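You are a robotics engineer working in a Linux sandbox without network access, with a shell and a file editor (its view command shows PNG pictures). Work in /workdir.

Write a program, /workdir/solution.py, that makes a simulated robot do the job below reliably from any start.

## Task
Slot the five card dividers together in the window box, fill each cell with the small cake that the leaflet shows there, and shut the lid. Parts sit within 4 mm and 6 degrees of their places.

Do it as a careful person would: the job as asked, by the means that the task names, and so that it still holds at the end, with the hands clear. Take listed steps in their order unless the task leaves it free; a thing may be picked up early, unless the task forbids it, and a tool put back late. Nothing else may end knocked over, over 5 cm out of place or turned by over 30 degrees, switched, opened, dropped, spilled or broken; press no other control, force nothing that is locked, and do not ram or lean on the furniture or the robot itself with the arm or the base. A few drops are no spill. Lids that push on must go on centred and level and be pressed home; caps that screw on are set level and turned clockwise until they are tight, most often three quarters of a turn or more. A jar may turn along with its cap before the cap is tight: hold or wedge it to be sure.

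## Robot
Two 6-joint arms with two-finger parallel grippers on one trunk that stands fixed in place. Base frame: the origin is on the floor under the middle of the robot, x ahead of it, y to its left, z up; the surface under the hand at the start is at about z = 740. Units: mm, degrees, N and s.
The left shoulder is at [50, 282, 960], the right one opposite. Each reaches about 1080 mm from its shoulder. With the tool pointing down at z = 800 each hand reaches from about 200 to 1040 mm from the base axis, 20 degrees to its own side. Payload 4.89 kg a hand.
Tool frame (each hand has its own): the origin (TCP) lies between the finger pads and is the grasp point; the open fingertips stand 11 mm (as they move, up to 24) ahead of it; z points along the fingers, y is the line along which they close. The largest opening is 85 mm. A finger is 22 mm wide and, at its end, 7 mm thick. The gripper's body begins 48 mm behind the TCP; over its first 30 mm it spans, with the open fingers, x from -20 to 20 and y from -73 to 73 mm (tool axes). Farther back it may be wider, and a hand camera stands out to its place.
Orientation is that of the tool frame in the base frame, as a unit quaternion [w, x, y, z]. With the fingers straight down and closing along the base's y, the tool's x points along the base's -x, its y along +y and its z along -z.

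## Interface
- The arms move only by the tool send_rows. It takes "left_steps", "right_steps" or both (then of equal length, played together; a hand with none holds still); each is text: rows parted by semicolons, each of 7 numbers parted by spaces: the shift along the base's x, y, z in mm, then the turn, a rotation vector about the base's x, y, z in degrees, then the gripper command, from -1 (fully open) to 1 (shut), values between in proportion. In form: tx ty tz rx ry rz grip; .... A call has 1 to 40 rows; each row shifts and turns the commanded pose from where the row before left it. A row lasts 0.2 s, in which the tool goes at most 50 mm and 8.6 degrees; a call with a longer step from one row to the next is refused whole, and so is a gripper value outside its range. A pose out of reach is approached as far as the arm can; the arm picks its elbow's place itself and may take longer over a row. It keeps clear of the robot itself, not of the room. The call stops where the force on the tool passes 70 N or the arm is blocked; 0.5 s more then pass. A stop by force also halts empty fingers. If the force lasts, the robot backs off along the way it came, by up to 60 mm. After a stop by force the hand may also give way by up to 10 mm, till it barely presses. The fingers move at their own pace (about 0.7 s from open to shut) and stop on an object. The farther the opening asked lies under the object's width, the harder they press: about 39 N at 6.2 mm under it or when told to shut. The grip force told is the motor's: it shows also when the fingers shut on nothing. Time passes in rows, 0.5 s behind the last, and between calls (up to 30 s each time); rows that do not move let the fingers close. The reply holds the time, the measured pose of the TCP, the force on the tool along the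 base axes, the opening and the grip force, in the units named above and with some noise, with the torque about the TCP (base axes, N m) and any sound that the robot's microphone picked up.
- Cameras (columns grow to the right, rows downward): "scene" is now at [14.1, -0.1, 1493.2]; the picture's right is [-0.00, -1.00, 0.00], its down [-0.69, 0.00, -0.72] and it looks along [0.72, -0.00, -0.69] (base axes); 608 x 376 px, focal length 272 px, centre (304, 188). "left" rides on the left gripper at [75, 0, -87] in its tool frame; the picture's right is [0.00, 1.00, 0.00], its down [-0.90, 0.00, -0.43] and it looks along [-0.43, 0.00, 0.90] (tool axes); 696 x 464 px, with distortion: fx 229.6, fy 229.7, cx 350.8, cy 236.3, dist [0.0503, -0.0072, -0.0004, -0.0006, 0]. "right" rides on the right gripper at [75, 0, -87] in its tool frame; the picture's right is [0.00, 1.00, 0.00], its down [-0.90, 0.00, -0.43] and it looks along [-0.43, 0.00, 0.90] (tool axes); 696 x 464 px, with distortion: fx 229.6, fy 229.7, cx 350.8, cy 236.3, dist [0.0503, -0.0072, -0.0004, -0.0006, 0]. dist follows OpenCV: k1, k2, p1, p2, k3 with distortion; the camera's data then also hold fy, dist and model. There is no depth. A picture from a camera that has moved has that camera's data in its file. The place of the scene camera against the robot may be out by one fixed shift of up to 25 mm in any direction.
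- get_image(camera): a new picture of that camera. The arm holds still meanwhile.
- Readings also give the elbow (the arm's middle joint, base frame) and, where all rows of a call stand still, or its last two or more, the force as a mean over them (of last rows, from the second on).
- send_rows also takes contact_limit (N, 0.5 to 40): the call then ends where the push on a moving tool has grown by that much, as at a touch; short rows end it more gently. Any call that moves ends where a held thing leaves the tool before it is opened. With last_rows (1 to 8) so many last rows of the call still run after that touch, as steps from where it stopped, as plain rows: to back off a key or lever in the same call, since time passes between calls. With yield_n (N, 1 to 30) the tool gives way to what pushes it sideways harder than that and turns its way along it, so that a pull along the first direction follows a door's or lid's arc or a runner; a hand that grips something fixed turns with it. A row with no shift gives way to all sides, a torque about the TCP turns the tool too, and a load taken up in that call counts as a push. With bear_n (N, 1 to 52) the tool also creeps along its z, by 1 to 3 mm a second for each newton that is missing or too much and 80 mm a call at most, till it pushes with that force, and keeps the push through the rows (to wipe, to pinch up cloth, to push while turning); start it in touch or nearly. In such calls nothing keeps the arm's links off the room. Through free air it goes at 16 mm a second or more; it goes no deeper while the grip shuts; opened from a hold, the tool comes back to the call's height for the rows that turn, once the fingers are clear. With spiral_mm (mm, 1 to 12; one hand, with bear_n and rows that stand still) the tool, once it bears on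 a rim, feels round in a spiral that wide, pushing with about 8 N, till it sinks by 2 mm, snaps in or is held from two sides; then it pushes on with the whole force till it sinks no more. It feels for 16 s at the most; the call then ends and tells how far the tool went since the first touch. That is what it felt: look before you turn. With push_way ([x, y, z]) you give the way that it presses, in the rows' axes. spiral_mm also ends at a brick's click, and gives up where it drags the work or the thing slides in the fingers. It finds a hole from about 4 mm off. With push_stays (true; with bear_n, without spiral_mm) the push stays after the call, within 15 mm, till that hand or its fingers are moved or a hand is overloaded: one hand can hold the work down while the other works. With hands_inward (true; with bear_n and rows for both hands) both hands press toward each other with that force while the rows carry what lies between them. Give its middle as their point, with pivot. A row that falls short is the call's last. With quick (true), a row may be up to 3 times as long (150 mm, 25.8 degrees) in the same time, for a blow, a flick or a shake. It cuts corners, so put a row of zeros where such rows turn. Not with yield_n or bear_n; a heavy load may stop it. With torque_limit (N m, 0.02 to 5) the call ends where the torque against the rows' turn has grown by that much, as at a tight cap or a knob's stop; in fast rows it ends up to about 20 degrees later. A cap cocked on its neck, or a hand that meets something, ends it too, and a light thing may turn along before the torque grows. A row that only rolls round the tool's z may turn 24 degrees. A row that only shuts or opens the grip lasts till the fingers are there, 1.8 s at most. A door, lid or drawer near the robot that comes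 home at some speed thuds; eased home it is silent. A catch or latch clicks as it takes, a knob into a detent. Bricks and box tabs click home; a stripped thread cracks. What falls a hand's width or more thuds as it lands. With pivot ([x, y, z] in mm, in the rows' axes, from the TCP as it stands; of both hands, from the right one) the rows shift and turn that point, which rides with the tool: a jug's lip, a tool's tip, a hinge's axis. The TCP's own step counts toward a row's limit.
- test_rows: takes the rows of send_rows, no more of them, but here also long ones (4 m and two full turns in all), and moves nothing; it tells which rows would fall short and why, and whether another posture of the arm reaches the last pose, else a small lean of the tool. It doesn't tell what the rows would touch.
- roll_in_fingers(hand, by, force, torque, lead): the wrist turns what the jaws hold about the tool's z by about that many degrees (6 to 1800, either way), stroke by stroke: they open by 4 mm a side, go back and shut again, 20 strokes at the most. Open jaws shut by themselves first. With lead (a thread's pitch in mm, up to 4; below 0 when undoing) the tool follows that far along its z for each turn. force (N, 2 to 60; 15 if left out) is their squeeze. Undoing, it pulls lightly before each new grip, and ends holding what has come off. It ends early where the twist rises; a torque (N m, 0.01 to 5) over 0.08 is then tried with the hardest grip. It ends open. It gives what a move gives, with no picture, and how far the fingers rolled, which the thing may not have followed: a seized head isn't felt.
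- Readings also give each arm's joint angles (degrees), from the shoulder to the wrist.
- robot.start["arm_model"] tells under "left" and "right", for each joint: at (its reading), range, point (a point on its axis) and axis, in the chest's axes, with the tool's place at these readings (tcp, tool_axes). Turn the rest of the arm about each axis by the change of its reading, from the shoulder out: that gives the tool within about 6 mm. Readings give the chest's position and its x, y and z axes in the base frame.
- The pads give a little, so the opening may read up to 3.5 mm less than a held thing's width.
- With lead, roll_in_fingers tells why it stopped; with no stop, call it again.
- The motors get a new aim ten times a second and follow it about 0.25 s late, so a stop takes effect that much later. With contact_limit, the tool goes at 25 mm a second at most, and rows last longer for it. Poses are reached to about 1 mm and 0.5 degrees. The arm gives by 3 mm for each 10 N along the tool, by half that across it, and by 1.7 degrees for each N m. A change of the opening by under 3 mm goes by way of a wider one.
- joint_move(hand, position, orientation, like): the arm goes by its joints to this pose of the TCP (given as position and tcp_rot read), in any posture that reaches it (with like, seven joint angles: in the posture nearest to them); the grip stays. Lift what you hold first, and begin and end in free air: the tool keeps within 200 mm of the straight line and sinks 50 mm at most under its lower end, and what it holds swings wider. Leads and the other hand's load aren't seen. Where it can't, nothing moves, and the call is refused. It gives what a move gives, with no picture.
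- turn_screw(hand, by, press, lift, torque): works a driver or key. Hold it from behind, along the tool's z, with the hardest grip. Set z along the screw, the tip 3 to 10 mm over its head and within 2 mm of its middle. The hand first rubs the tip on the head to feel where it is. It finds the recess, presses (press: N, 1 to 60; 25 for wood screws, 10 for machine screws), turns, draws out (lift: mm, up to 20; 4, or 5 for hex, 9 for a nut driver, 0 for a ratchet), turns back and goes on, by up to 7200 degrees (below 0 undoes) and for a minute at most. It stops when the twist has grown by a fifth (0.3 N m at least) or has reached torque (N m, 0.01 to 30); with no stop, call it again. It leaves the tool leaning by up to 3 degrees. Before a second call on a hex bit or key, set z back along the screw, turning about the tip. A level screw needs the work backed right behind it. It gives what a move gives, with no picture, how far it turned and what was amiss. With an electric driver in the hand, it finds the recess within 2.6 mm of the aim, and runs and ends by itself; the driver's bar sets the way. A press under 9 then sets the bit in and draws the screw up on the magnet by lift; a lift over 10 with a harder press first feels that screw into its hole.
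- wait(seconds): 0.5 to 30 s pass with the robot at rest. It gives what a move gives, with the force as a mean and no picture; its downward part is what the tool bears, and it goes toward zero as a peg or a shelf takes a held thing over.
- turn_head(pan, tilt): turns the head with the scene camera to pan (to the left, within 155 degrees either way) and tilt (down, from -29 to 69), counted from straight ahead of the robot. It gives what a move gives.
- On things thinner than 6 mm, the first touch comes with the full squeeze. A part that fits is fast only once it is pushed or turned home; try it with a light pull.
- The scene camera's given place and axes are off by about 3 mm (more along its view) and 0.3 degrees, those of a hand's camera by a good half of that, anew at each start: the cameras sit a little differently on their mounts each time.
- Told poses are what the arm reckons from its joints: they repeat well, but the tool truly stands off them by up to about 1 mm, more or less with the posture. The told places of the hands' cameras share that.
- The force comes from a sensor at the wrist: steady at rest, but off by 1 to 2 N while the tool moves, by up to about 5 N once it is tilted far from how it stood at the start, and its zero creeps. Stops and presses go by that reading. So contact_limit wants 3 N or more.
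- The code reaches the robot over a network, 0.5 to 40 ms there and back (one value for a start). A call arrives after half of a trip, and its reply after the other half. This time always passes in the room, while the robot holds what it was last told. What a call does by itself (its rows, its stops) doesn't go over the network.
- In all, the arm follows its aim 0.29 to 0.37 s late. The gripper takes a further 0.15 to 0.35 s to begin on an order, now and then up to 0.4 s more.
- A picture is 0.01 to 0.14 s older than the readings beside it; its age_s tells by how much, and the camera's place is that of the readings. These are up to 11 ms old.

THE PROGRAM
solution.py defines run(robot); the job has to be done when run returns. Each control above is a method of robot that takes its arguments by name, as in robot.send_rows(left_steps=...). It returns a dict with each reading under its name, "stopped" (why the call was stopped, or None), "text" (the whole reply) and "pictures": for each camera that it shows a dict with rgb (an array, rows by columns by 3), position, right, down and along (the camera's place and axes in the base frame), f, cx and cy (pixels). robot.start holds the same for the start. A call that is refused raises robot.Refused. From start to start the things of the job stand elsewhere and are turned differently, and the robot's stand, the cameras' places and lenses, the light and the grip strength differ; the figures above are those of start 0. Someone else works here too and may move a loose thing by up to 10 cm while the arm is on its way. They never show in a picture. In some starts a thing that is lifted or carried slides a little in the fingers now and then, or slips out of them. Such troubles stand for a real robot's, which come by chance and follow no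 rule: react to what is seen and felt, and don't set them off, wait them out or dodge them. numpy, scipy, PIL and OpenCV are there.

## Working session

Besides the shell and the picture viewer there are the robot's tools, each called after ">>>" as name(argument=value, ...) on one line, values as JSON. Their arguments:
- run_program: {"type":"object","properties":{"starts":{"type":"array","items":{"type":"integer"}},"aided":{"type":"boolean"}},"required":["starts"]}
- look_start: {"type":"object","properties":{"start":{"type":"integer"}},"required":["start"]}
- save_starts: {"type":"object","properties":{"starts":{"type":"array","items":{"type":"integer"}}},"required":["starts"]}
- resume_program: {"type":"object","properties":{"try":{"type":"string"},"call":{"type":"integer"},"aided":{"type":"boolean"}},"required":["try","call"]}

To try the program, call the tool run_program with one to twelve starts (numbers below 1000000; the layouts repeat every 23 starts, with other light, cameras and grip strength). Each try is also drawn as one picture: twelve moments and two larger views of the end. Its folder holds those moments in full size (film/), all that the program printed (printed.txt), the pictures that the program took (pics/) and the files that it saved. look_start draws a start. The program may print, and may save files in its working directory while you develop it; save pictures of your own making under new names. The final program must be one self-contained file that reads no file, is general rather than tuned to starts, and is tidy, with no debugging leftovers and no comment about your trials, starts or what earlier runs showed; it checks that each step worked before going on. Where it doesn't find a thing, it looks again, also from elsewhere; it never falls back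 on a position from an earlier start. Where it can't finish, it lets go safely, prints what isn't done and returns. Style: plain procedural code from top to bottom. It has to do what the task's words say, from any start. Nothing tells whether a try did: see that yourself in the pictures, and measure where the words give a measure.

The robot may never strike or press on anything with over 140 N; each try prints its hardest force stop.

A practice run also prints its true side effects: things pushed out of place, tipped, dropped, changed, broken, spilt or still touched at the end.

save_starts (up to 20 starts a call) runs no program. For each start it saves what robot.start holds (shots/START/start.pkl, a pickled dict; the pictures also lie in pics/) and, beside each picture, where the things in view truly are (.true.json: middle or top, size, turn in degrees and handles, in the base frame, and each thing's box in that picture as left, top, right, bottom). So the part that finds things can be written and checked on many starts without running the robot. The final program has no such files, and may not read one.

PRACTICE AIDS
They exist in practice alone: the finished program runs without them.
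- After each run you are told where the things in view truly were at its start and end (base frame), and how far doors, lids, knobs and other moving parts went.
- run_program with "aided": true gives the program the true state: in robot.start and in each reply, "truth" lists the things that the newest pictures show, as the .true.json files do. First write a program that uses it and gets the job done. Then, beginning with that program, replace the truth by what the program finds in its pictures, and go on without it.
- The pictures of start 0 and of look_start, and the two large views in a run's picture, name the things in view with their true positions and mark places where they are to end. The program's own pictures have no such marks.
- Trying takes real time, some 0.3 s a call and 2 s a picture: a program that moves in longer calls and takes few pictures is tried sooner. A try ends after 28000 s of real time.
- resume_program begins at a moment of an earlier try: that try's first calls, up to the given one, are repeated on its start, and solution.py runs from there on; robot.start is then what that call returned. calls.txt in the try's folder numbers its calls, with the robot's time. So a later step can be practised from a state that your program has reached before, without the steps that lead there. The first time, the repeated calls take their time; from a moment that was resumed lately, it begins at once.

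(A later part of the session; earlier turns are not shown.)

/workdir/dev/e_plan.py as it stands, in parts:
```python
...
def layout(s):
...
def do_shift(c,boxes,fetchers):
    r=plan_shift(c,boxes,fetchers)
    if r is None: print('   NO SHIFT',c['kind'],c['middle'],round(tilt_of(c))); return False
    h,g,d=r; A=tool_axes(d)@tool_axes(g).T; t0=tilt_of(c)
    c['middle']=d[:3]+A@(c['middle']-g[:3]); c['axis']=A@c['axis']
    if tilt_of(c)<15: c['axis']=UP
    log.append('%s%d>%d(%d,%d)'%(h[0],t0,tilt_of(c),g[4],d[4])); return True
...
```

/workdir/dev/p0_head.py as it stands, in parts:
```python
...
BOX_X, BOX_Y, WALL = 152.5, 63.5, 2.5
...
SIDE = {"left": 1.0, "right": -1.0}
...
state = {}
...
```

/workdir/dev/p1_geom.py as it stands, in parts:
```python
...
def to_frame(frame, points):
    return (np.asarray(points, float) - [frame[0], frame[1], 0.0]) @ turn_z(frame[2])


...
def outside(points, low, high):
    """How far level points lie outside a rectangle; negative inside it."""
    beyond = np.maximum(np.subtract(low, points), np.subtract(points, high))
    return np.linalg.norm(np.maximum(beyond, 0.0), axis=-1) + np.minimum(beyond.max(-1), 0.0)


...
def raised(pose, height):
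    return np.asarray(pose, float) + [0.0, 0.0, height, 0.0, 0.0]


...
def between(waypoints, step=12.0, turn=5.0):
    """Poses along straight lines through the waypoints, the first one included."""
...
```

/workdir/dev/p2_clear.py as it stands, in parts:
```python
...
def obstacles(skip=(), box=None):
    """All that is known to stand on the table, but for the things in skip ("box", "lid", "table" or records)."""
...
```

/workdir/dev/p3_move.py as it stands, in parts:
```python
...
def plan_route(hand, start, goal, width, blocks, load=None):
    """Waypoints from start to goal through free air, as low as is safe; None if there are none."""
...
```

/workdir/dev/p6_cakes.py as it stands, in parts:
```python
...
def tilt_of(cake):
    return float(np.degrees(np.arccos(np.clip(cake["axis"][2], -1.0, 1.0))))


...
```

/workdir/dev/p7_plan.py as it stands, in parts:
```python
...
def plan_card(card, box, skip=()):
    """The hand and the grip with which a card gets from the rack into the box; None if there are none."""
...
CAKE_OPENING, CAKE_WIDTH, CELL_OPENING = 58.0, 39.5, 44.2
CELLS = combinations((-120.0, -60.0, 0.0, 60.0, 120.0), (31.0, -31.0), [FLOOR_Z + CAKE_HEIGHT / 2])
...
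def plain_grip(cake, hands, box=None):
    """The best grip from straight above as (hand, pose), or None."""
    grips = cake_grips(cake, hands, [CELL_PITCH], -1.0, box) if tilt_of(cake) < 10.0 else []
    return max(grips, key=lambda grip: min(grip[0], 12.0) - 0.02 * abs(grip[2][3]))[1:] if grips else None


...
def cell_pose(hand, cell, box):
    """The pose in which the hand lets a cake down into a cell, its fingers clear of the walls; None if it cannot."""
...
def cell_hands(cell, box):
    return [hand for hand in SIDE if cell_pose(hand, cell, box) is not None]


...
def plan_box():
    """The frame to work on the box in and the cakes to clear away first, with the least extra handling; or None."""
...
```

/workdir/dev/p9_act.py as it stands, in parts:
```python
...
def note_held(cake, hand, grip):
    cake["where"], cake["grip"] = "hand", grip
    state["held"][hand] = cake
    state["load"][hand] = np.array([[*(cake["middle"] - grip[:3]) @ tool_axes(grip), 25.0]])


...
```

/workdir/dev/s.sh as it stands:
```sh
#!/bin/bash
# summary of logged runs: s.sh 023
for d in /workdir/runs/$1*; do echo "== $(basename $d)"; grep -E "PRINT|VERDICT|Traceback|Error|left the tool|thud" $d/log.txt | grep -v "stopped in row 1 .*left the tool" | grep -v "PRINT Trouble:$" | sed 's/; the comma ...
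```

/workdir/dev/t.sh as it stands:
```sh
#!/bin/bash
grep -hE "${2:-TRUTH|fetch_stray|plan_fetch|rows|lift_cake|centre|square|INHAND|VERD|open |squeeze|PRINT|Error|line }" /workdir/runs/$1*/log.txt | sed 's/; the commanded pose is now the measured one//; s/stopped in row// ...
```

```bash
cd /workdir; dev/s.sh 037 330 | grep -v "PRINT the .* hand was stopped" | grep -v "do not stay in their" | cut -c1-520; grep -h "lid_angle" runs/037*/log.txt
```

```text
== 037_start165
 355   413    rows left [739.7 -54.8 889.5] F [ 0.8 -0.7 -0.4] w 42.3 g 0.1 STOP  10 (left hand): the held thing left the tool
 717   801    rows right [ 621.5  -79.2 1010.4] F [-0.6 -1.4  0.1] w 39.3 g 0.0 STOP  30 (right hand): the held thing left the tool heard: thud
2804  3017  VERDICT n=15 lo(0.0,0.0,0 y0 t0) sh(-0.8,0.3,0 y0 t3) sh(0.3,0.6,0 y-4 t2) sh(0.1,0.3,0 y0 t1) !!sh(-0.1,0.0,0 y-11 t0) ste(2.2,-0.1,0 t0) ste(0.4,0.6,0 t0) ses(-0.2,-0.7,0 t0) ses(0.6,1.2,0 t0) coc(-0.0,-0.0,0 t0) coc(1.0,-0.3,0 t0) cho(0.2,0.7,0 t0) cho(-2.1,0.4,0 t0) yam(2.5,-1.6,0 t0) yam(0.9,-0.0,0 t0)
== 037_start166
  82   117  PRINT a cake is not where it was
 708   831  VERDICT n=15 lo(0.0,0.0,0 y0 t0) sh(-1.0,-0.7,0 y0 t2) sh(-0.6,0.2,0 y-1 t2) sh(-0.4,0.0,0 y0 t2) sh(-0.2,-0.1,0 y-1 t1) ste(-0.2,-0.1,0 t0) ste(1.2,-0.7,0 t0) ses(-1.0,-0.1,0 t0) ses(0.4,-0.6,0 t0) coc(0.6,1.6,0 t0) coc(-0.9,1.6,0 t0) cho(0.8,1.4,0 t0) cho(0.8,-0.9,0 t0) yam(1.0,1.3,0 t0) yam(-0.7,0.3,0 t0)
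== 037_start167
 452   553  PRINT a cake is not where it was
 537   649    rows right [ 847.4  -38.2 1011.6] F [-0.9  0.   1.5] w 42.9 g 0.0 STOP  20 (right hand): the held thing left the tool heard: thud
 735   890    rows left [853.6 165.6 890.6] F [0.8 1.1 0.2] w 39.1 g 0.1 STOP  11 (left hand): the held thing left the tool
 948  1100    rows right [ 653.3 -406.8 1009.2] F [ 0.2 -0.2 -0.2] w 42.6 g 0.1 STOP  10 (right hand): the held thing left the tool heard: thud, thud
1041  1188  PRINT no yam cake can be brought to its cell
1125  1268  PRINT no yam cake can be brought to its cell
1209  1352  PRINT no yam cake can be brought to its cell
1295  1435  PRINT no yam cake can be brought to its cell
1379  1517  PRINT no yam cake can be brought to its cell
1463  1606  PRINT no yam cake can be brought to its cell
1548  1685  PRINT no yam cake can be brought to its cell
1548  1685  PRINT Given up: no yam cake can be brought to its cell. Not done: 0 dividers, 1 cakes and the lid.
1550  1689  VERDICT n=15 lo(0.0,0.0,0 y0 t0) sh(-0.5,-0.1,0 y0 t1) sh(0.3,0.4,0 y0 t0) sh(-0.3,-0.4,0 y0 t0) sh(0.5,0.1,0 y0 t0) ste(1.6,-2.4,0 t0) ste(-0.7,-1.2,0 t0) ses(-1.1,0.3,0 t0) ses(0.8,0.0,0 t0) coc(-1.0,0.1,0 t0) coc(0.2,-0.8,0 t0) cho(-0.8,-0.0,0 t0) cho(0.3,-1.0,0 t0) !!yam(-19.1,389.0,-752 t76) yam(-0.7,1.2,0 t0)
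== 037_start168
 159   211    rows left [942.8 395.3 792.3] F [0.  0.2 0.2] w 39.5 g 1.3 STOP  6 (left hand): the held thing left the tool
 222   284   rows right [ 743.6 -147.9  810.9] F [-0.1 -0.4  0.2] w 0.0 g 23.8 STOP  2 (right hand): the held thing left the tool
 553   659    rows left [782.6 237.2 970. ] F [ 0.1 -1.   0.8] w 39.5 g 0.2 STOP  11 (left hand): the held thing left the tool
 713   835  PRINT a cake in the box does not stay in the fingers
 865  1014  PRINT a cake in the box does not stay in the fingers
1006  1160  PRINT a cake in the box does not stay in the fingers
1226  1377  PRINT a cake is not where it was
1492  1637  PRINT a cake is not where it was
1632  1778  PRINT a cake in the box does not stay in the fingers
1772  1918  PRINT a cake in the box does not stay in the fingers
1772  1918  PRINT Given up: a cake in the box does not stay in the fingers. Not done: 0 dividers, 8 cakes and the lid.
1776  1923  VERDICT n=15 lo(-0.9,0.4,0 y-1 t0) !!sh(-1.2,0.8,0 y-13 t0) !!sh(-1.9,0.9,0 y5 t1) sh(-0.8,0.2,0 y-1 t1) sh(-0.7,-0.1,0 y-1 t2) ste(-3.0,0.8,0 t0) ste(-1.8,0.9,0 t0) !!ses(133.9,-78.1,-2 t0) !!ses(-6.1,-5.1,2 t97) !!coc(-193.7,147.4,-2 t0) !!coc(-201.8,232.4,-2 t0) !!cho(-426.3,60.1,-14 t0) !!cho(-330.3,17.5,-2 t0) !
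== 037_start169
 389   468  PRINT the cake has slid in the fingers or out of them
 481   567  PRINT the cake has slid in the fingers or out of them
 641   742    rows left [811.6 119.  887.1] F [ 0.7  0.9 -0.3] w 39.7 g 0.1 STOP  10 (left hand): the held thing left the tool heard: thud
 833   972  VERDICT n=15 lo(1.0,-0.2,0 y-0 t0) sh(0.7,-0.7,0 y1 t0) sh(1.6,-0.4,0 y-0 t0) sh(1.4,-0.0,0 y-0 t0) sh(1.1,-0.6,0 y-0 t0) ste(1.3,-0.6,0 t0) ste(0.4,-0.2,0 t0) ses(1.1,-1.0,0 t0) ses(2.2,-0.3,0 t0) coc(0.7,-1.7,0 t0) coc(1.0,-0.6,0 t0) cho(1.6,-1.3,0 t0) cho(-0.4,-1.2,0 t0) yam(1.5,-0.1,0 t0) yam(0.8,1.2,0 t0)
== 037_start170
 143   182   rows right [ 691.7 -285.9  812.9] F [-0.1  0.  -0.1] w 0.0 g 24.1 STOP  2 (right hand): the held thing left the tool
 450   522    rows left [766.6 -33.2 858. ] F [-0.1 -0.2 -0.4] w 39.7 g 0.1  heard: thud
 452   523  PRINT the cake has slid in the fingers or out of them
 546   618    rows right [ 846.7 -251.2  891. ] F [-0.4  0.7  0.6] w 39.1 g 0.1 STOP  7 (right hand): the held thing left the tool
 717   843  VERDICT n=15 lo(-0.9,-0.3,0 y1 t0) sh(-0.1,-0.1,0 y1 t0) sh(-0.7,-0.3,0 y1 t1) sh(-1.5,0.5,0 y1 t1) sh(-0.8,-0.2,0 y-0 t0) ste(-0.1,-0.4,0 t0) ste(0.4,0.3,0 t0) ses(-1.1,-0.2,0 t0) ses(1.2,0.1,0 t0) coc(-1.5,0.3,0 t0) coc(-0.3,-1.0,0 t0) cho(-0.2,0.8,0 t0) cho(-0.3,0.2,0 t0) yam(-2.3,-0.9,0 t0) yam(-0.8,0.1,0 t0)
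== 037_start171
 517   585    rows right [ 745.8 -235.7  888.7] F [-1.1 -1.3 -0.2] w 39.3 g 0.0 STOP  13 (right hand): the held thing left the tool heard: thud
 740   819  PRINT a cake is not where it was
 919  1040  VERDICT n=15 lo(0.0,0.0,0 y0 t0) sh(0.1,-0.3,0 y0 t0) sh(0.3,0.5,0 y0 t0) sh(0.1,0.4,0 y-1 t0) sh(-0.1,0.3,0 y0 t0) ste(0.8,1.2,0 t0) ste(1.9,-1.4,0 t0) ses(-1.1,-0.4,0 t0) ses(0.8,-1.2,0 t0) coc(1.8,-0.7,0 t0) coc(1.0,-0.4,0 t0) cho(0.8,-0.5,0 t0) cho(1.0,0.5,0 t0) yam(1.0,0.3,0 t0) yam(0.6,2.6,0 t0)
== 037_start172
 386   478     rows right [ 795.7 -405.2  813.6] F [0.4 0.3 0.9] w 42.3 g 0.0 STOP  3 (right hand): the held thing left the tool
 502   601    rows left [683.9  28.4 889.7] F [ 0.  -0.3 -0.3] w 42.3 g 0.1 STOP  14 (left hand): the held thing left the tool
 667   795  PRINT a cake is not where it was
 728   867    rows right [ 828.2 -193.9 1009.3] F [ 0.6  0.1 -0.2] w 39.2 g 0.0 STOP  8 (right hand): the held thing left the tool
 846  1012  VERDICT n=15 lo(0.9,-1.1,0 y0 t0) sh(0.1,-1.2,0 y0 t1) sh(0.7,-0.2,0 y0 t0) sh(1.3,-0.1,0 y-1 t0) sh(0.7,-0.9,0 y-3 t0) ste(-0.2,-2.0,0 t0) ste(-0.2,-0.5,0 t0) ses(0.4,-0.4,0 t0) ses(1.4,-1.1,0 t0) coc(-0.1,-0.3,0 t0) coc(1.0,-0.9,0 t0) cho(0.8,1.3,0 t0) cho(1.4,-0.3,0 t0) yam(-1.3,-1.9,0 t0) yam(1.0,-0.6,0 t0)
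== 037_start173
 556   643    rows left [647.8 113.1 871.8] F [ 0.2 -1.   0.3] w 39.3 g 0.1 STOP  4 (left hand): the held thing left the tool
 693   806  VERDICT n=15 lo(0.3,0.9,0 y-0 t0) sh(0.5,0.2,0 y-0 t0) sh(0.3,0.4,0 y-0 t0) sh(0.4,1.5,0 y1 t0) sh(0.2,1.6,0 y-0 t0) ste(-0.0,1.0,0 t0) ste(0.5,0.7,0 t0) ses(-0.0,-0.1,0 t0) ses(0.4,-0.2,0 t0) coc(0.5,0.9,0 t0) coc(0.2,1.0,0 t0) cho(0.4,1.1,0 t0) cho(-0.0,1.1,0 t0) yam(0.4,-1.0,0 t0) yam(1.3,-0.4,0 t0)
== 037_start174
 273   328    rows right [682.4  32.7 890.8] F [0.6 0.  0.4] w 43.2 g 0.1 STOP  19 (right hand): the held thing left the tool
 376   452    rows left [692.   47.2 801. ] F [ 0.  -0.3  1.3] w 39.7 g 0.3 STOP  2 (left hand): the held thing left the tool
 685   802    rows left [801.4   4.8 957.1] F [-0.3 -0.3 -0.2] w 42.3 g 0.0 STOP  20 (left hand): the held thing left the tool heard: thud
2664  2871  VERDICT n=15 lo(0.0,0.0,0 y0 t0) sh(-0.2,0.3,0 y0 t0) sh(-0.1,0.1,0 y0 t1) !!sh(0.1,-0.1,0 y-11 t0) sh(0.2,-0.3,0 y-1 t0) ste(-0.2,-0.6,0 t0) ste(1.8,1.1,0 t0) ses(-0.5,-1.1,0 t0) ses(-0.4,0.2,0 t0) coc(-0.3,0.0,0 t0) coc(-2.0,0.2,0 t0) cho(0.4,-0.2,0 t0) cho(0.3,-1.1,0 t0) !!yam(210.9,-160.0,-14 t0) !!yam(15.6,-391.
== 037_start175
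 367   456  PRINT a cake is not where it was
 643   783  VERDICT n=15 lo(0.5,-0.9,0 y-1 t0) sh(-0.0,-0.8,0 y-1 t2) sh(-0.0,-0.3,0 y-1 t2) sh(0.5,-0.6,0 y-1 t2) sh(0.6,-0.1,0 y-1 t0) ste(0.0,-0.7,0 t0) ste(-0.3,0.8,0 t0) ses(-0.6,-0.0,0 t0) ses(-0.4,0.7,0 t0) coc(0.6,-0.5,0 t0) coc(0.4,-1.2,0 t0) cho(0.8,0.6,0 t0) cho(0.3,-1.3,0 t0) yam(-0.6,-1.3,0 t0) yam(0.5,-0.2,0 t0)
== 037_start176
 538   616  PRINT a cake is not where it was
 688   772  PRINT the cake is not to be seen in its cell
 801   912  VERDICT n=15 lo(-1.0,-0.2,0 y0 t0) sh(-1.0,-0.0,0 y0 t0) sh(-1.6,-0.6,0 y0 t0) sh(-1.4,-0.0,0 y0 t0) sh(-1.0,-0.4,0 y0 t0) ste(-0.6,-2.6,0 t0) ste(-0.0,-0.8,0 t0) ses(-0.6,-1.0,0 t0) ses(0.2,-0.2,0 t0) coc(-0.4,-0.4,0 t0) coc(-2.5,-0.2,0 t0) cho(0.1,-1.1,0 t0) cho(-1.0,-1.0,0 t0) yam(-0.5,-1.7,0 t0) yam(0.2,-0.2,0 t0
 706   828   = lid_angle 0.00 
 830   968   = lid_angle 0.00 
 715   839   = lid_angle 0.00 
 916  1037   = lid_angle 0.00 
 844  1009   = lid_angle 0.00 
 691   803   = lid_angle 0.00 
 641   779   = lid_angle 0.00 
 799   909   = lid_angle 0.00 
```

```bash
cd /workdir; sed -n '/^ 717 /,$p' runs/037_start165/log.txt | grep -v "fit_frame\|fit_level\|^            <" | sed 's/; the commanded pose is now the measured one//; s/stopped in row//; s/(.* hand): the force on the tool changed.*/touch/' | head -60 | cut -c1-220; echo; grep -E "note_card" runs/037_start165/log.txt | head -22 | cut -c1-120
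```

```text
 717   801    rows right [ 621.5  -79.2 1010.4] F [-0.6 -1.4  0.1] w 39.3 g 0.0 STOP  30 (right hand): the held thing left the tool heard: thud
 717   801  PRINT Trouble:
 717   801  PRINT the right hand was stopped:  30 (right hand): the held thing left the tool
 717   801  take_stock
 717   801   free_hand left
 718   802   free_hand right
 724   805   look_round
 750   829    = note_cakes False 
 788   873    = note_cakes False 
 800   890   = note_card None 0.0 box off [-0. -0. -0.] proud 0.0
 800   890   = note_card None -90.0 box off [ 0.  -0.  -0.1] proud 0.0
 800   890   = note_card None -30.0 box off [ 0.   0.  -2.5] proud 0.0
 800   890   = note_card None 30.0 box off [0.  0.  0.1] proud 0.0
 800   890   = note_card None 90.0 box off [  0.    0.  -11.7] proud 0.0
 810   903   centre_cake <yam [605.7 -66.9 773.5] t0 q0.81 cell>
 813   909    rows right [606.  -66.4 813.6] F [-0.7 -1.5  2.5] w 0.0 g 19.3 
 816   914   square_card <card 90 [ 713.4 -412.2    0.2] box>
 819   918    rows right [641.8 -37.1 815.2] F [-0.4 -1.1  1.2] w 10.0 g 0.0 STOP  8 touch
 838   936   = note_card None 0.0 box off [0. 0. 0.] proud 0.0
 838   936   = note_card None -90.0 box off [ 0. -0. -0.] proud 0.0
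 838   936   = note_card None -30.0 box off [ 0.   0.  -2.5] proud 0.0
 838   936   = note_card None 30.0 box off [ 0.  -0.   0.1] proud 0.0
 838   936   = note_card None 90.0 box off [  0.   -0.  -11.5] proud 0.0
 848   948   square_card <card 90 [ 713.4 -412.2    0.2] box>
 852   952    rows right [ 656.1 -125.9  812.5] F [-1.3 -1.2  0.8] w 8.0 g 0.1 STOP  8 touch
 871   971   = note_card None 0.0 box off [-0. -0. -0.] proud 0.0
 871   971   = note_card None -90.0 box off [ 0.   0.  -0.1] proud 0.0
 871   971   = note_card None -30.0 box off [ 0.   0.  -2.6] proud 0.0
 871   971   = note_card None 30.0 box off [ 0.  -0.   0.1] proud 0.0
 871   971   = note_card None 90.0 box off [  0.    0.  -11.5] proud 0.0
 881   984   square_card <card 90 [ 713.4 -412.2    0.2] box>
 884   988    rows right [ 656.5 -125.7  812. ] F [-0.5 -0.9  0.3] w 8.8 g 0.0 STOP  9 touch
 903  1006   = note_card None 0.0 box off [ 0. -0. -0.] proud 0.0
 903  1006   = note_card None -90.0 box off [ 0.   0.  -0.1] proud 0.0
 903  1006   = note_card None -30.0 box off [ 0.   0.  -2.6] proud 0.0
 903  1007   = note_card None 30.0 box off [0.  0.  0.1] proud 0.0
 903  1007   = note_card None 90.0 box off [  0.    0.  -12.6] proud 0.0
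 913  1019   square_card <card 90 [ 713.4 -412.2    0.2] box>
 916  1022    rows right [641.9 -37.  814.5] F [-0.5 -1.3  0.1] w 8.8 g 0.1 STOP  7 touch
 935  1040   = note_card None 0.0 box off [ 0.  0. -0.] proud 0.0
 935  1040   = note_card None -90.0 box off [ 0. -0. -0.] proud 0.0
 935  1040   = note_card None -30.0 box off [ 0.   0.  -2.5] proud 0.0
 935  1041   = note_card None 30.0 box off [ 0.  -0.   0.2] proud 0.0
 935  1041   = note_card None 90.0 box off [  0.    0.  -11.7] proud 0.0
 946  1053   square_card <card 90 [ 713.4 -412.2    0.2] box>
 949  1057    rows right [641.4 -36.5 814.7] F [-0.6 -1.8  0.1] w 10.0 g 0.0 STOP  8 touch
 968  1075   = note_card None 0.0 box off [-0. -0.  0.] proud 0.0
 968  1075   = note_card None -90.0 box off [ 0.   0.  -0.1] proud 0.0
 968  1075   = note_card None -30.0 box off [ 0.  -0.  -2.5] proud 0.0
 968  1075   = note_card None 30.0 box off [0.  0.  0.1] proud 0.0
 968  1075   = note_card None 90.0 box off [  0.   -0.  -12.7] proud 0.0
 978  1088   square_card <card 90 [ 713.4 -412.2    0.2] box>
 981  1092    rows right [ 655.7 -126.2  813.2] F [ 0.  -0.8  0.7] w 10.0 g 0.1 STOP  8 touch
1001  1112   = note_card None 0.0 box off [-0. -0. -0.] proud 0.0
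1001  1112   = note_card None -90.0 box off [ 0.   0.  -0.1] proud 0.0
1001  1112   = note_card None -30.0 box off [ 0.  -0.  -2.5] proud 0.0
1001  1112   = note_card None 30.0 box off [ 0.  -0.   0.1] proud 0.0
1001  1112   = note_card None 90.0 box off [  0.    0.  -12.7] proud 0.0
1011  1124   square_card <card 90 [ 713.4 -412.2    0.2] box>
1014  1127    rows right [ 655.4 -126.   812.5] F [-0.2 -1.1  0.9] w 10.0 g 0.1 STOP  9 touch

 143   175   = note_card None 0.0 box off [-0. -0.  0.] proud 0.0
 169   205   = note_card None -90.0 box off [0.  0.  0.4] proud 0.0
 195   234   = note_card None -30.0 box off [ 0.  -0.  -0.8] proud 0.0
 222   264   = note_card None 30.0 box off [ 0.  -0.  -0.8] proud 0.0
 250   305   = note_card None 90.0 box off [ 0.  -0.  -0.9] proud 0.0
 440   500   = note_card None 0.0 box off [-0.  0.  0.] proud 0.0
 440   500   = note_card None -90.0 box off [-0. -0.  0.] proud 0.0
 440   500   = note_card None -30.0 box off [-0.  -0.  -5.7] proud 0.0
 440   501   = note_card None 30.0 box off [-0. -0.  5.] proud 0.0
 440   501   = note_card None 90.0 box off [ 0.  -0.  -1.1] proud 0.0
 503   578   = note_card None 0.0 box off [0. 0. 0.] proud 0.0
 503   578   = note_card None -90.0 box off [ 0.  -0.   0.1] proud 0.0
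 503   578   = note_card None -30.0 box off [ 0.  -0.  -3.1] proud 0.0
 503   578   = note_card None 30.0 box off [ 0.  -0.   4.9] proud 0.0
 503   578   = note_card None 90.0 box off [ 0.  -0.  -1.1] proud 0.0
 543   619   = note_card None 0.0 box off [-0. -0.  0.] proud 0.0
 543   619   = note_card None -90.0 box off [ 0.   0.  -0.1] proud 0.0
 543   619   = note_card None -30.0 box off [ 0.   0.  -3.1] proud 0.0
 543   619   = note_card None 30.0 box off [-0.  -0.  -0.1] proud 0.0
 543   619   = note_card None 90.0 box off [-0.   0.  -0.4] proud 0.0
 800   890   = note_card None 0.0 box off [-0. -0. -0.] proud 0.0
 800   890   = note_card None -90.0 box off [ 0.  -0.  -0.1] proud 0.0
```

```bash
cd /workdir; cat dev/off.py dev/vt.py | head -120; cat dev/x_res.py dev/x_t4.py
```

```text
# offline harness: loads the parts and recorded runs
import sys,glob,pickle,time
sys.path.insert(0,'/workdir/dev')
import vt
from vt import save,stack
exec(''.join(open(p).read() for p in sorted(glob.glob('/workdir/dev/p[0-9]*.py'))))
np.set_printoptions(suppress=True, precision=2, linewidth=200)
RUNS=['010_start5','010_start15','010_start17']+['013_start%d'%i for i in (23,24,29,30,37,43,45)]
def fresh():
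    state.clear(); state.update(white={},mount={h:np.zeros(3) for h in SIDE},lid=LID_OPEN,load={h:None for h in SIDE})
def load_run(run):
    D=vt.records(run); T={}
    for d in D:
        for t in d['truth'] or []: T.setdefault((t['name'],tuple(np.round(np.array(t['centre'])/3))),t)
    return D,list(T.values())
def view_of(d): return make_view(d['hand'],d['cam'],d['meas'],d['width'])
def tbox(T):
    b=[t for t in T if t['name']=='window box'][0]; return np.array([*b['centre'][:2],b['yaw']])
def tcakes(T): return [t for t in T if t['name'].split()[0] in KINDS]
def u8(x): return np.clip(x,0,255).astype(np.uint8)

def prepared(run):
    fresh(); D,T=load_run(run); S=[]
    for h in SIDE:
        vs=[view_of(d) for d in D if d['hand']==h and d['tag']=='survey']; calibrate_camera(h,vs); S+=vs
    return D,T,S
PAL={'steamed':(255,0,160),'sesame':(255,190,0),'coconut':(0,220,0),'chocolate':(255,0,0),'yam':(150,0,255),'lid':(0,90,255),'board':(70,60,30),'card':(0,170,170),'white':(90,90,90)}
def classes(v): return u8(sum(colour(v,k)[...,None]*np.array(c) for k,c in PAL.items()))

def restore(run,n):
    """state and view at picture call n of a logged run"""
    D=vt.records(run); d=[d for d in D if d['n']==n][0]
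    state.clear(); state.update(pickle.loads(d['state'])); return d,view_of(d)
def overlay(v,pts,col=(255,0,0),im=None,k=2):
    im=cv2.resize(u8(v['rgb']),None,fx=k,fy=k,interpolation=cv2.INTER_CUBIC) if im is None else im
    for p in project(v,np.reshape(pts,(-1,3))): cv2.circle(im,(int((p[0]+.5)*k),int((p[1]+.5)*k)),0,col,-1)
    return im
import numpy as np, cv2, json
np.set_printoptions(suppress=True, precision=2, linewidth=160)
def load(path):
    path=path.replace('.png','')
    d=json.load(open(path+'.json'))
    for k in ('position','right','down','along','dist'):
        if k in d: d[k]=np.array(d[k],float)
    d['rgb']=cv2.imread(path+'.png')[:,:,::-1].copy()
    return d
def proj(c,P):
    P=np.asarray(P,float)-c['position']
    z=P@c['along']; x=P@c['right']/z; y=P@c['down']/z
    if 'dist' in c:
        k1,k2,p1,p2,k3=c['dist']; r2=x*x+y*y; s=1+r2*(k1+r2*(k2+r2*k3))
        x,y=x*s+2*p1*x*y+p2*(r2+2*x*x),y*s+p1*(r2+2*y*y)+2*p2*x*y
    return np.stack([c['f']*x+c['cx'],c.get('fy',c['f'])*y+c['cy']],-1)
def rect(c,o,u,v,ur,vr,s=4,grid=10,gain=1):
    a=np.arange(ur[0],ur[1],1/s); b=np.arange(vr[0],vr[1],1/s)
    P=np.array(o,float)+a[None,:,None]*np.array(u,float)+b[:,None,None]*np.array(v,float)
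    m=proj(c,P).astype(np.float32)
    im=cv2.remap(c['rgb'],m[...,0],m[...,1],cv2.INTER_CUBIC)
    im=np.clip(im*float(gain),0,255).astype(np.uint8)
    if grid:
        for x in np.arange(np.ceil(ur[0]/grid)*grid,ur[1],grid):
            for y in np.arange(np.ceil(vr[0]/grid)*grid,vr[1],grid):
                cv2.circle(im,(int(round((x-ur[0])*s)),int(round((y-vr[0])*s))),1,(255,0,0) if x==0 or y==0 else (0,255,255),-1)
    return im
def save(im,name='pics/a.png'): cv2.imwrite('/workdir/'+name,np.ascontiguousarray(im[:,:,::-1]))
def stack(ims,cols=1):
    h=max(i.shape[0] for i in ims); w=max(i.shape[1] for i in ims)
    if cols==1:
        return np.vstack([np.pad(i,((0,4),(0,w-i.shape[1]),(0,0))) for i in ims])
    ims=[np.pad(i,((0,h-i.shape[0]+2),(0,w-i.shape[1]+2),(0,0))) for i in ims]
    while len(ims)%cols: ims.append(np.zeros_like(ims[0]))
    return np.vstack([np.hstack(ims[i:i+cols]) for i in range(0,len(ims),cols)])
import pickle,glob,os
def records(run):
    D=pickle.load(open(f'/workdir/runs/{run}/data.pkl','rb'))
    f=sorted([x for x in glob.glob(f'/workdir/runs/{run}/pics/*.png') if not os.path.basename(x).startswith('000_')],key=lambda x:int(os.path.basename(x).split('_')[0]))
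    f=[x for x in f if "scene" not in x]
    f=f[len(f)-len(D):]
    for d,x in zip(D,f): d['cam']['rgb']=cv2.imread(x)[:,:,::-1].copy(); d['file']=x
    return D
# development-only: restores the state of a logged run at a picture call (for resume_program); uses x_log.py
def resume(robot,run_name,n):
    DEV['log']=open('log.txt','w',buffering=1)
    d=[d for d in pickle.load(open('/workdir/runs/%s/data.pkl'%run_name,'rb')) if d['n']==n][0]
    state.clear(); state.update(pickle.loads(d['state'])); state['robot']=Spy(robot); state['reading']=robot.wait(seconds=0.5)
    DEV['n']=1000
def harness(robot,run_name,n,test):
    resume(robot,run_name,n)
    try: test(robot); verdict(robot)
    except Exception: say(traceback.format_exc())
    finally: pickle.dump(DEV['data'],open('data.pkl','wb'))
def truth_in_box():
    T=DEV['last']; b=[t for t in T if t['name']=='window box']; box=np.array([*b[0]['centre'][:2],b[0]['yaw']],float) if b else state['box'].copy()
    if abs(wrap(state['box'][2]-box[2]))<0.9: box[2]=state['box'][2]
    return box,T
import os
def rel(tag):
    box,T=truth_in_box(); out=[]
    for t in T:
        p=to_frame(box,t['centre']); k=t['name'].split()[0]
        if k in KINDS and abs(p[0])<160 and abs(p[1])<70:
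            i=np.argmin(np.linalg.norm(CELLS-p,axis=1)); out.append('%s%d(%.0f,%.0f,%.0f t%d)'%(k[:3],i,*(p-CELLS[i]),t['tilt']))
        elif k=='short': out.append('sh%.0f(y%.0f t%d)'%(p[0],(t['yaw']-box[2])%180-90,t['tilt']))
    say(tag,*out)
_lib=look_into_box
def look_into_box():
    _lib(); rel('TRUTH')
    say('SEEN ',*['%s%d(%.0f,%.0f,%.0f t%d%s)'%((c['kind'] or '???')[:3],nearest_cell(c),*(to_frame(state['box'],c['middle'])-CELLS[nearest_cell(c)]),tilt_of(c),'' if c['where']=='cell' else ' '+c['where']) for c in cakes_at('cell','astray')],*['%.0f'%c['off'][2] for c in state['cards']])
traced('plan_fetch',True,False)
_so=set_opening
def set_opening(hand,width):
    _so(hand,width)
    if 25<width<47: say('open %.1f -> %.1f g %.1f z %.1f F'%(width,opening(hand),grip_force(hand),measured(hand)[0][2]-tip_lead(opening(hand))),push_on(hand))
_sq=squeeze
def squeeze(hand):
    r=_sq(hand); say('squeeze %.2f'%r); return r
def test(robot):
    state['cakes']=cakes_at('table','cell')
    for _ in range(2):
        try: tidy_box(); break
        except Trouble as t:
            print(t)
            for h in SIDE: free_hand(h)
        if DEV['n']>1300: break
def run(robot):
    start=os.getcwd().split('start')[-1].split('_')[0].split('/')[0]
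    name=[r for r in os.listdir('/workdir/runs') if r[:3] in ('031','032') and r.endswith('start'+start)][0]
    n=[d['n'] for d in pickle.load(open('/workdir/runs/%s/data.pkl'%name,'rb')) if 'box_views' in d['tag']][-1]
    harness(robot,name,n,test)
```

```bash
cd /workdir; sed -n '/^ 553 /,$p' runs/037_start168/log.txt | grep -v "fit_frame\|^            <" | sed 's/; the commanded pose is now the measured one//; s/stopped in row//; s/(.* hand): the force on the tool changed.*/touch/' | head -90 | cut -c1-200
```

```text
 553   659    rows left [782.6 237.2 970. ] F [ 0.1 -1.   0.8] w 39.5 g 0.2 STOP  11 (left hand): the held thing left the tool
 553   659  PRINT Trouble:
 553   659  PRINT the left hand was stopped:  11 (left hand): the held thing left the tool
 553   659  take_stock
 553   659   free_hand left
 558   662    fit_level <sesame [802.9 209.8 946.8] t0 q0.00 hand> moved [ 17.8 -27.3   0. ] inbox [-81.1  62.9 946.8] 
 559   663   free_hand right
 560   663   look_round
 585   692    = note_cakes False 
 623   733    = note_cakes False 
 633   745   = note_card None 0.0 box off [ 0.  0. -0.] proud 0.0
 633   745   = note_card None -90.0 box off [ 0.  -0.   0.3] proud 0.0
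 633   745   = note_card None -30.0 box off [0. 0. 9.] proud 0.0
 633   745   = note_card None 30.0 box off [ 0.  -0.   0.2] proud 0.0
 633   745   = note_card None 90.0 box off [ 0.  -0.  -0.3] proud 0.0
 642   753   fit_level <steamed [756.  230.5 773.5] t0 q0.72 cell> moved [-0.8  0.2  0. ] inbox [-120.5   30.4  773.5] TRUE(steam [757. 231. 774.] yaw-49 t0)
 642   754   fit_level <steamed [698.1 205.6 773.5] t0 q0.71 cell> moved [-2.2  0.9  0. ] inbox [-121.7  -32.7  773.5] TRUE(steam [699. 206. 774.] yaw112 t0)
 642   755   fetch_stray <sesame [727.1 139.9 775.5] t83 q0.84 astray>
 648   765    rows right [732.  147.9 807.7] F [ 0.3 -0.2  1.5] w 56.8 g 0.1 
 652   770     rows right [732.2 147.2 806.6] F [0.1 0.2 2. ] w 40.3 g 1.2 STOP  5 touch
 654   773     rows right [732.3 146.6 806.9] F [0.4 0.  2.1] w 40.9 g 1.6 STOP  5 touch
 656   776     rows right [732.8 148.6 806.8] F [ 0.2 -0.2  2.5] w 40.9 g 1.6 STOP  6 touch
 658   779     rows right [732.1 146.2 807.1] F [0.3 0.  1.6] w 40.9 g 2.3 STOP  4 touch
 660   782     rows right [732.4 148.8 807.1] F [ 0.5 -0.3  2.2] w 40.3 g 1.3 STOP  3 touch
 662   784     rows right [731.4 145.3 807.8] F [0.2 0.1 1.4] w 40.9 g 2.3 STOP  4 touch
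 664   788     rows right [733.7 150.2 806.6] F [ 0.  -0.5  2.4] w 40.9 g 1.7 STOP  5 touch
 666   791     rows right [731.5 147.1 806.4] F [ 0.8 -0.3  2.5] w 40.9 g 1.8 STOP  5 touch
 666   791    = sink 7.52 
 672   796    rows right [731.7 146.5 817. ] F [0.2 0.3 1.1] w 39.5 g 0.0 STOP  3 touch
 698   821    rows right [731.3 146.7 816.5] F [ 0.2 -0.2  0.8] w 33.6 g 0.1 STOP  6 touch
 703   825    rows right [731.1 147.8 814.4] F [0.2 0.1 1.8] w 33.6 g 0.1 STOP  8 touch
 708   830    rows right [731.8 147.6 814.3] F [ 0.4 -0.2  1.5] w 33.6 g 0.1 STOP  8 touch
 713   835    rows right [731.1 147.3 813.8] F [0.3 0.1 1.7] w 33.6 g 0.2 STOP  8 touch
 713   835  PRINT Trouble:
 713   835  PRINT a cake in the box does not stay in the fingers
 713   835  take_stock
 713   835   free_hand left
 714   836   free_hand right
 716   838   look_round
 744   868    = note_cakes False 
 782   911    = note_cakes False 
 793   922   = note_card None 0.0 box off [ 0. -0. -0.] proud 0.0
 793   922   = note_card None -90.0 box off [ 0.   0.  -3.8] proud 0.0
 793   922   = note_card None -30.0 box off [-0.   0.   8.9] proud 0.0
 793   922   = note_card None 30.0 box off [-0.   0.   0.3] proud 0.0
 793   922   = note_card None 90.0 box off [ 0.   0.  -0.3] proud 0.0
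 802   931   fit_level <steamed [756.2 230.8 773.5] t0 q0.72 cell> moved [0.2 0.2 0. ] inbox [-120.6   30.6  773.5] TRUE(steam [757. 231. 774.] yaw-49 t0)
 802   931   fit_level <steamed [698.1 205.4 773.5] t0 q0.70 cell> moved [ 0.1 -0.2  0. ] inbox [-121.5  -32.7  773.5] TRUE(steam [699. 206. 774.] yaw112 t0)
 802   933   fetch_stray <sesame [724.8 151.7 775.5] t82 q0.81 astray>
 807   940    rows left [728.  149.8 808.1] F [ 0.4 -0.3  0.4] w 49.6 g 0.1 
 811   950     rows left [727.6 150.8 799.8] F [ 0.2 -0.5  1.1] w 40.0 g 0.6 STOP  11 touch
 811   950    = sink 0.98 
 815   955    rows left [727.6 150.9 799.5] F [ 0.1 -0.8  0. ] w 38.4 g 0.2 STOP  1 (left hand): the held thing left the tool
 821   962    rows left [727.7 150.9 799.8] F [ 0.  -0.8  0. ] w 37.2 g 0.1 STOP  1 (left hand): the held thing left the tool
 828   969    rows left [727.7 151.1 799.4] F [ 0.4 -0.4  0.1] w 35.3 g 1.5 STOP  1 (left hand): the held thing left the tool
 838   981    rows left [727.7 150.6 803.3] F [ 0.7 -0.7 -0.2] w 35.3 g 0.6 STOP  11 touch
 842   986    rows left [727.8 150.7 803.8] F [ 0.4 -0.9 -0.1] w 35.3 g 4.1 STOP  1 (left hand): the held thing left the tool
 843   988    rows left [727.8 150.6 803.2] F [ 0.1 -0.8  0. ] w 33.9 g 1.3 STOP  1 (left hand): the held thing left the tool
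 850   998    rows left [727.6 150.2 800.6] F [ 0.4 -1.   1.5] w 33.6 g 0.8 
 855  1003    rows left [727.9 150.2 800.6] F [ 0.4 -0.7  1.4] w 33.6 g 0.7 
 860  1009    rows left [727.7 150.2 800. ] F [ 0.  -0.6  1. ] w 33.6 g 0.5 
 865  1014    rows left [727.4 151.  800.5] F [ 0.2 -0.9  0.6] w 33.6 g 0.1 STOP  12 touch
 865  1014  PRINT Trouble:
 865  1014  PRINT a cake in the box does not stay in the fingers
 865  1014  take_stock
 865  1014   free_hand left
 867  1016   free_hand right
 868  1017   look_round
 894  1039    = note_cakes False 
 933  1077    = note_cakes False 
 943  1088   = note_card None 0.0 box off [ 0.  0. -0.] proud 0.0
 943  1088   = note_card None -90.0 box off [ -0.    0.  -11.3] proud 0.0
 943  1088   = note_card None -30.0 box off [-0.   0.  10.7] proud 0.0
 943  1088   = note_card None 30.0 box off [-0.   0.   0.1] proud 0.0
 943  1088   = note_card None 90.0 box off [ 0.   0.  -0.2] proud 0.0
 952  1096   fit_level <steamed [756.2 230.8 773.5] t0 q0.72 cell> moved [-0.   0.1  0. ] inbox [-120.7   30.7  773.5] TRUE(steam [757. 231. 774.] yaw-49 t0)
 952  1096   fit_level <steamed [697.8 205.2 773.5] t0 q0.70 cell> moved [-0.4 -0.   0. ] inbox [-121.6  -33.   773.5] TRUE(steam [699. 206. 774.] yaw112 t0)
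 952  1098   fetch_stray <sesame [722.4 147.5 775.5] t110 q0.75 astray>
 957  1105    rows left [725.4 147.7 807.6] F [ 0.6 -1.2  0.2] w 50.4 g 0.1 
 961  1109     rows left [725.6 147.6 796.4] F [ 0.2 -0.8  0. ] w 39.2 g 0.1 
 961  1109    = sink -2.00 
 986  1134    rows left [724.7 148.  796.8] F [ 0.2 -1.   0.6] w 33.6 g 0.7 
 991  1141    rows left [725.  146.8 796.9] F [ 0.6 -1.2  0.3] w 33.6 g 0.1 
 996  1147    rows left [724.9 147.8 797.5] F [ 0.1 -1.1  0.1] w 33.6 g 0.2 
1001  1153    rows left [725.6 147.8 796.8] F [ 0.1 -1.   0.5] w 33.6 g 0.0 
1006  1160    rows left [724.8 148.7 797. ] F [-0.1 -0.8  0.2] w 33.6 g 0.1 
1006  1160  PRINT Trouble:
1006  1160  PRINT a cake in the box does not stay in the fingers
1006  1160  take_stock
1006  1160   free_hand left
```

```bash
cd /workdir
for d in runs/02[3-9]* runs/03[0127]*; do [ -f $d/log.txt ] && grep -H "left the tool" $d/log.txt | grep -v PRINT | awk -v d=$(basename $d) '{print d, $0}' | sed 's/runs[^ ]*log.txt://; s/; the commanded pose is now the measured one//; s/stopped in row//; s/(.* hand): the held thing left the tool//; s/F \[[^]]*\]//' ; done | grep -E " w (0|1|2|3)\.[0-9] " | cut -c1-150; echo; for d in runs/02[3-9]* runs/037*; do [ -f $d/log.txt ] && echo -n "$(basename $d):$(grep -c 'PRINT.*\(left the tool\|slid\|slipped\)' $d/log.txt) "; done
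```

```text
029_start131   90   163   rows right [ 694.  -248.9  811.2]  w 0.0 g 21.7 STOP  2 
032_start147   91   130   rows right [ 788.5 -209.4  810.4]  w 0.0 g 17.1 STOP  2 
037_start168  222   284   rows right [ 743.6 -147.9  810.9]  w 0.0 g 23.8 STOP  2 
037_start170  143   182   rows right [ 691.7 -285.9  812.9]  w 0.0 g 24.1 STOP  2 

023_start24:0 023_start78:2 024_start24:0 025_start55:0 026_start100:2 026_start107:2 026_start112:0 026_start97:0 027_start112:0 027_start115:1 027_start116:2 027_start117:0 027_start121:2 027_start122:0 027_start125:0 027_start129:0 028_start112:0 029_start125:2 029_start130:0 029_start131:3 029_start132:0 029_start133:0 029_start134:0 029_start135:0 029_start136:1 029_start137:0 029_start138:0 029_start139:3 029_start140:1 037_start165:2 037_start166:0 037_start167:3 037_start168:2 037_start169:3 037_start170:3 037_start171:2 037_start172:3 037_start173:1 037_start174:2 037_start175:0 037_start176:0 
```

```bash
cd /workdir; cat dev/e_plan.py
```

```text
exec(open('/workdir/dev/off.py').read())
import json
def layout(s):
    T={}
    for f in glob.glob(f'/workdir/shots/{s}/pics/*.true.json'):
        d=json.load(open(f)); d=d if isinstance(d,list) else d.get('things',d)
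        for t in d: T[(t['name'],tuple(t['centre']))]=t
    T=list(T.values()); fresh(); state['box']=tbox(T)
    L=[t for t in T if t['name']=='long divider'][0]['centre']
    state['board']=np.array([L[0],L[1]+190,0.]); state['board_half']=np.array([159.,360.])
    state['cards']=[{'frame':np.array([L[0]-75*(k>0),L[1]-38*k,0.]),'length':SHORT_CARD if k else LONG_CARD,'slot':(0,*SLOTS)[k],'where':'rack'} for k in range(5)]
    state['cakes']=[]; rng=np.random.default_rng(s)
    for t in tcakes(T):
        az=90 if 10<t['tilt']<40 else rng.uniform(0,360)
        state['cakes'].append({'kind':t['name'].split()[0],'middle':np.array(t['centre']),'where':'table','axis':leaned(t['tilt']*heading(az)[:2])})
    state['kinds']=[k for k in KINDS for _ in (0,1)]
def do_shift(c,boxes,fetchers):
    r=plan_shift(c,boxes,fetchers)
    if r is None: print('   NO SHIFT',c['kind'],c['middle'],round(tilt_of(c))); return False
    h,g,d=r; A=tool_axes(d)@tool_axes(g).T; t0=tilt_of(c)
    c['middle']=d[:3]+A@(c['middle']-g[:3]); c['axis']=A@c['axis']
    if tilt_of(c)<15: c['axis']=UP
    log.append('%s%d>%d(%d,%d)'%(h[0],t0,tilt_of(c),g[4],d[4])); return True
for s in (map(int,sys.argv[1:]) if sys.argv[1:] else range(23)):
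    layout(s); t0=time.time(); b0=state['box'].copy(); log=[]
    r=plan_box()
    if r is None: print(s,'NO BOX PLAN'); continue
    box,first=r; t1=time.time()
    for c in first: do_shift(c,np.linspace(b0,box,8),list(SIDE))
    dr=plan_drag(b0,box) if not np.allclose(b0,box) else 0
    state['box']=box; log.append('|')
    P=[plan_card(c,box) for c in state['cards']]
    for c in state['cards']: c['where']='box'
    for c in state['cakes']:
        for _ in range(4):
            if tilt_of(c)>10 and not do_shift(c,[box],list(SIDE)): break
    log.append('|')
    for cell,k in enumerate(state['kinds']):
        hs=cell_hands(cell,box); cs=[c for c in state['cakes'] if c['kind']==k and c['where']=='table']
        ok=[c for c in cs if plain_grip(c,hs)]
        if not ok: 
            ok=[c for c in cs if do_shift(c,[box],hs)][:1] if len(cs)==1 else [cs[0] if do_shift(cs[0],[box],hs) else cs[1]]
        if ok: ok[0]['where']='box'
    print(s,b0.astype(int),'->',(box-b0).astype(int),'drag',dr and (dr[0][0],dr[2].astype(int).tolist()),'cards',[p and int(p[1][2]) for p in P],*log,'%.0f+%.0fs'%(t1-t0,time.time()-t1),flush=True)
```

```bash
cd /workdir; cat > dev/e_route.py <<'EOF'
exec(open('/workdir/dev/e_plan.py').read().split("for s in (map")[0])
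def metrics(way,cell):
    P=between(way,10.0,1.7)   # ~ equal time steps
    L=to_frame(state['box'],P[:,:3])[:,:2]
    over=(outside(L,(-BOX_X,-BOX_Y),(BOX_X,130.0))<5)&(np.linalg.norm(L-CELLS[cell,:2],axis=1)>12)
    return len(P),over.sum(),P[:,2].max(),P[:,0].min()
tot=[]
for s in (map(int,sys.argv[1:]) if sys.argv[1:] else range(23)):
    layout(s); t0=time.time(); b0=state['box'].copy(); log=[]; n=0
    for c in state['cards']: c['off']=np.zeros(3)
    r=plan_box()
    if r is None: print(s,'NO BOX PLAN'); continue
    box,first=r; t1=time.time()
    for c in first: do_shift(c,np.linspace(b0,box,12),list(SIDE))
    state['box']=box; log.append('|')
    P=[plan_card(c,box) for c in state['cards']]
    for c in state['cards']: c['where']='box'
    for c in state['cakes']:
        for _ in range(4):
            if tilt_of(c)>10 and not do_shift(c,[box],list(SIDE)): break
    log.append('|'); M=[]; tr=0
    for cell,k in enumerate(state['kinds']):
        hs=cell_hands(cell,box); cs=[c for c in state['cakes'] if c['kind']==k and c['where']=='table']
        ok=[c for c in cs if plain_grip(c,hs)]
        if not ok: ok=[c for c in cs[:1] if do_shift(c,[box],hs)]
        if not ok: continue
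        c=ok[0]; h,g=cell_grip(c,cell) if 'cell_grip' in globals() else plain_grip(c,hs)
        state['held']={}; note_held(c,h,g); t2=time.time()
        a,b=raised(g,40),raised(cell_pose(h,cell,box),50)
        route=plan_route(h,a,b,CAKE_WIDTH,obstacles(),state['load'][h]); tr+=time.time()-t2
        c['where']='box'
        if route is None: print('  NO ROUTE',cell); continue
        M.append(metrics([a,*route],cell))
    M=np.array(M); tot.append([*M.sum(0)[:2],(M[:,2]>900).sum(),len(log)-2])
    print('%2d'%s,b0.astype(int),'->',box.astype(int),'shifts %d+%d'%(log.index('|'),len(log)-2-log.index('|')),'lean',max(abs(int(p[1][2])) if p else 99 for p in P),'len %d over %d'%tuple(M.sum(0)[:2]),'z',M[:,2].astype(int),'minx %d'%M[:,3].min(),'%.0f+%.1fs'%(t1-t0,tr),flush=True)
print(np.mean(tot,0))
EOF
(python3 dev/e_route.py 0 1 2 3 4 5 6 7 8 9 10 11 > /tmp/r0a.txt 2>&1 &); time python3 dev/e_route.py 12 13 14 15 16 17 18 19 20 21 22 > /tmp/r0b.txt 2>&1; sleep 20; cat /tmp/r0a.txt /tmp/r0b.txt
```

```text
 0 [835  80  94] -> [699 172 114] shifts 2+3 lean 8 len 700 over 183 z [890 890 890 890 890 930 890 890 930 890] minx 613 2+1.9s
 1 [795  72   1] -> [743  40   1] shifts 0+4 lean 0 len 761 over 174 z [1010 1010  890 1010 1010  890 1010 1010 1010  890] minx 624 2+1.8s
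 2 [834 -54 164] -> [824 -16 254] shifts 0+1 lean 8 len 625 over 55 z [890 890 890 890 890 890 890 890 890 890] minx 645 2+2.0s
 3 [840  -5 -93] -> [ 803   -5 -113] shifts 0+0 lean 16 len 587 over 79 z [ 890  890 1010  890  890  890  890  890  970  890] minx 622 2+2.0s
 4 [866 -70 -90] -> [ 743  -55 -170] shifts 2+0 lean 24 len 660 over 110 z [ 890  890 1010  890  890  890  890  890 1010 1010] minx 621 3+1.9s
 5 [893  76   1] -> [798  45 -79] shifts 2+4 lean 0 len 647 over 135 z [ 890  890  890  930  890  890  930 1010  890  890] minx 746 1+1.7s
Traceback (most recent call last):
  File "/workdir/dev/e_route.py", line 27, in <module>
    c=ok[0]; h,g=cell_grip(c,cell) if 'cell_grip' in globals() else plain_grip(c,hs)
             ^^^
TypeError: cannot unpack non-iterable NoneType object
12 [866 130 -90] -> [758 130 -70] shifts 3+2 lean 0 len 626 over 132 z [ 930  890  890 1010 1010  890  890  890  890  890] minx 650 2+1.9s
13 [912  29  69] -> [758  60 -21] shifts 1+1 lean 0 len 761 over 158 z [1010  890  890 1010 1010  890 1010 1010  890  890] minx 637 2+1.7s
14 [934  29 128] -> [773 135 148] shifts 1+3 lean 0 len 814 over 176 z [ 890 1010  890 1010 1010 1010  890  890 1010 1010] minx 633 2+2.0s
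15 [822  27 157] -> [743  60 117] shifts 0+6 lean 8 len 764 over 196 z [890 890 890 890 890 970 890 890 930 930] minx 650 2+2.3s
16 [866 -20 -90] -> [833 -20 -70] shifts 0+2 lean 0 len 577 over 51 z [890 890 890 890 890 890 890 890 890 890] minx 639 3+1.9s
17 [ 879 -112   27] -> [803 -40 107] shifts 0+7 lean 24 len 741 over 254 z [930 890 890 890 890 930 890 890 890 890] minx 650 2+1.9s
18 [894  96 148] -> [747 111 178] shifts 2+3 lean 0 len 634 over 121 z [ 890  890 1010  890  890  890  890  890  890 1010] minx 627 2+1.8s
19 [839 100  -4] -> [743  95  -4] shifts 0+2 lean 8 len 793 over 155 z [1010 1010  890 1010 1010  890 1010  890  890  890] minx 622 2+2.0s
20 [ 826  -68 -130] -> [ 773  -25 -110] shifts 0+5 lean 8 len 627 over 99 z [ 890  890 1010  890  890  890  890  890  930  970] minx 645 2+1.7s
21 [899 -49  84] -> [ 773 -100   24] shifts 2+2 lean 0 len 806 over 198 z [1010 1010  890 1010 1010 1010 1010 1010  890  890] minx 650 2+2.2s
22 [ 928 -168  180] -> [788 -55 250] shifts 3+1 lean 24 len 639 over 96 z [890 890 970 890 890 890 890 890 930 890] minx 650 2+2.1s
[707.45 148.73   3.45   4.18]
real	1m6.390s
user	1m3.942s
sys	0m0.288s
```

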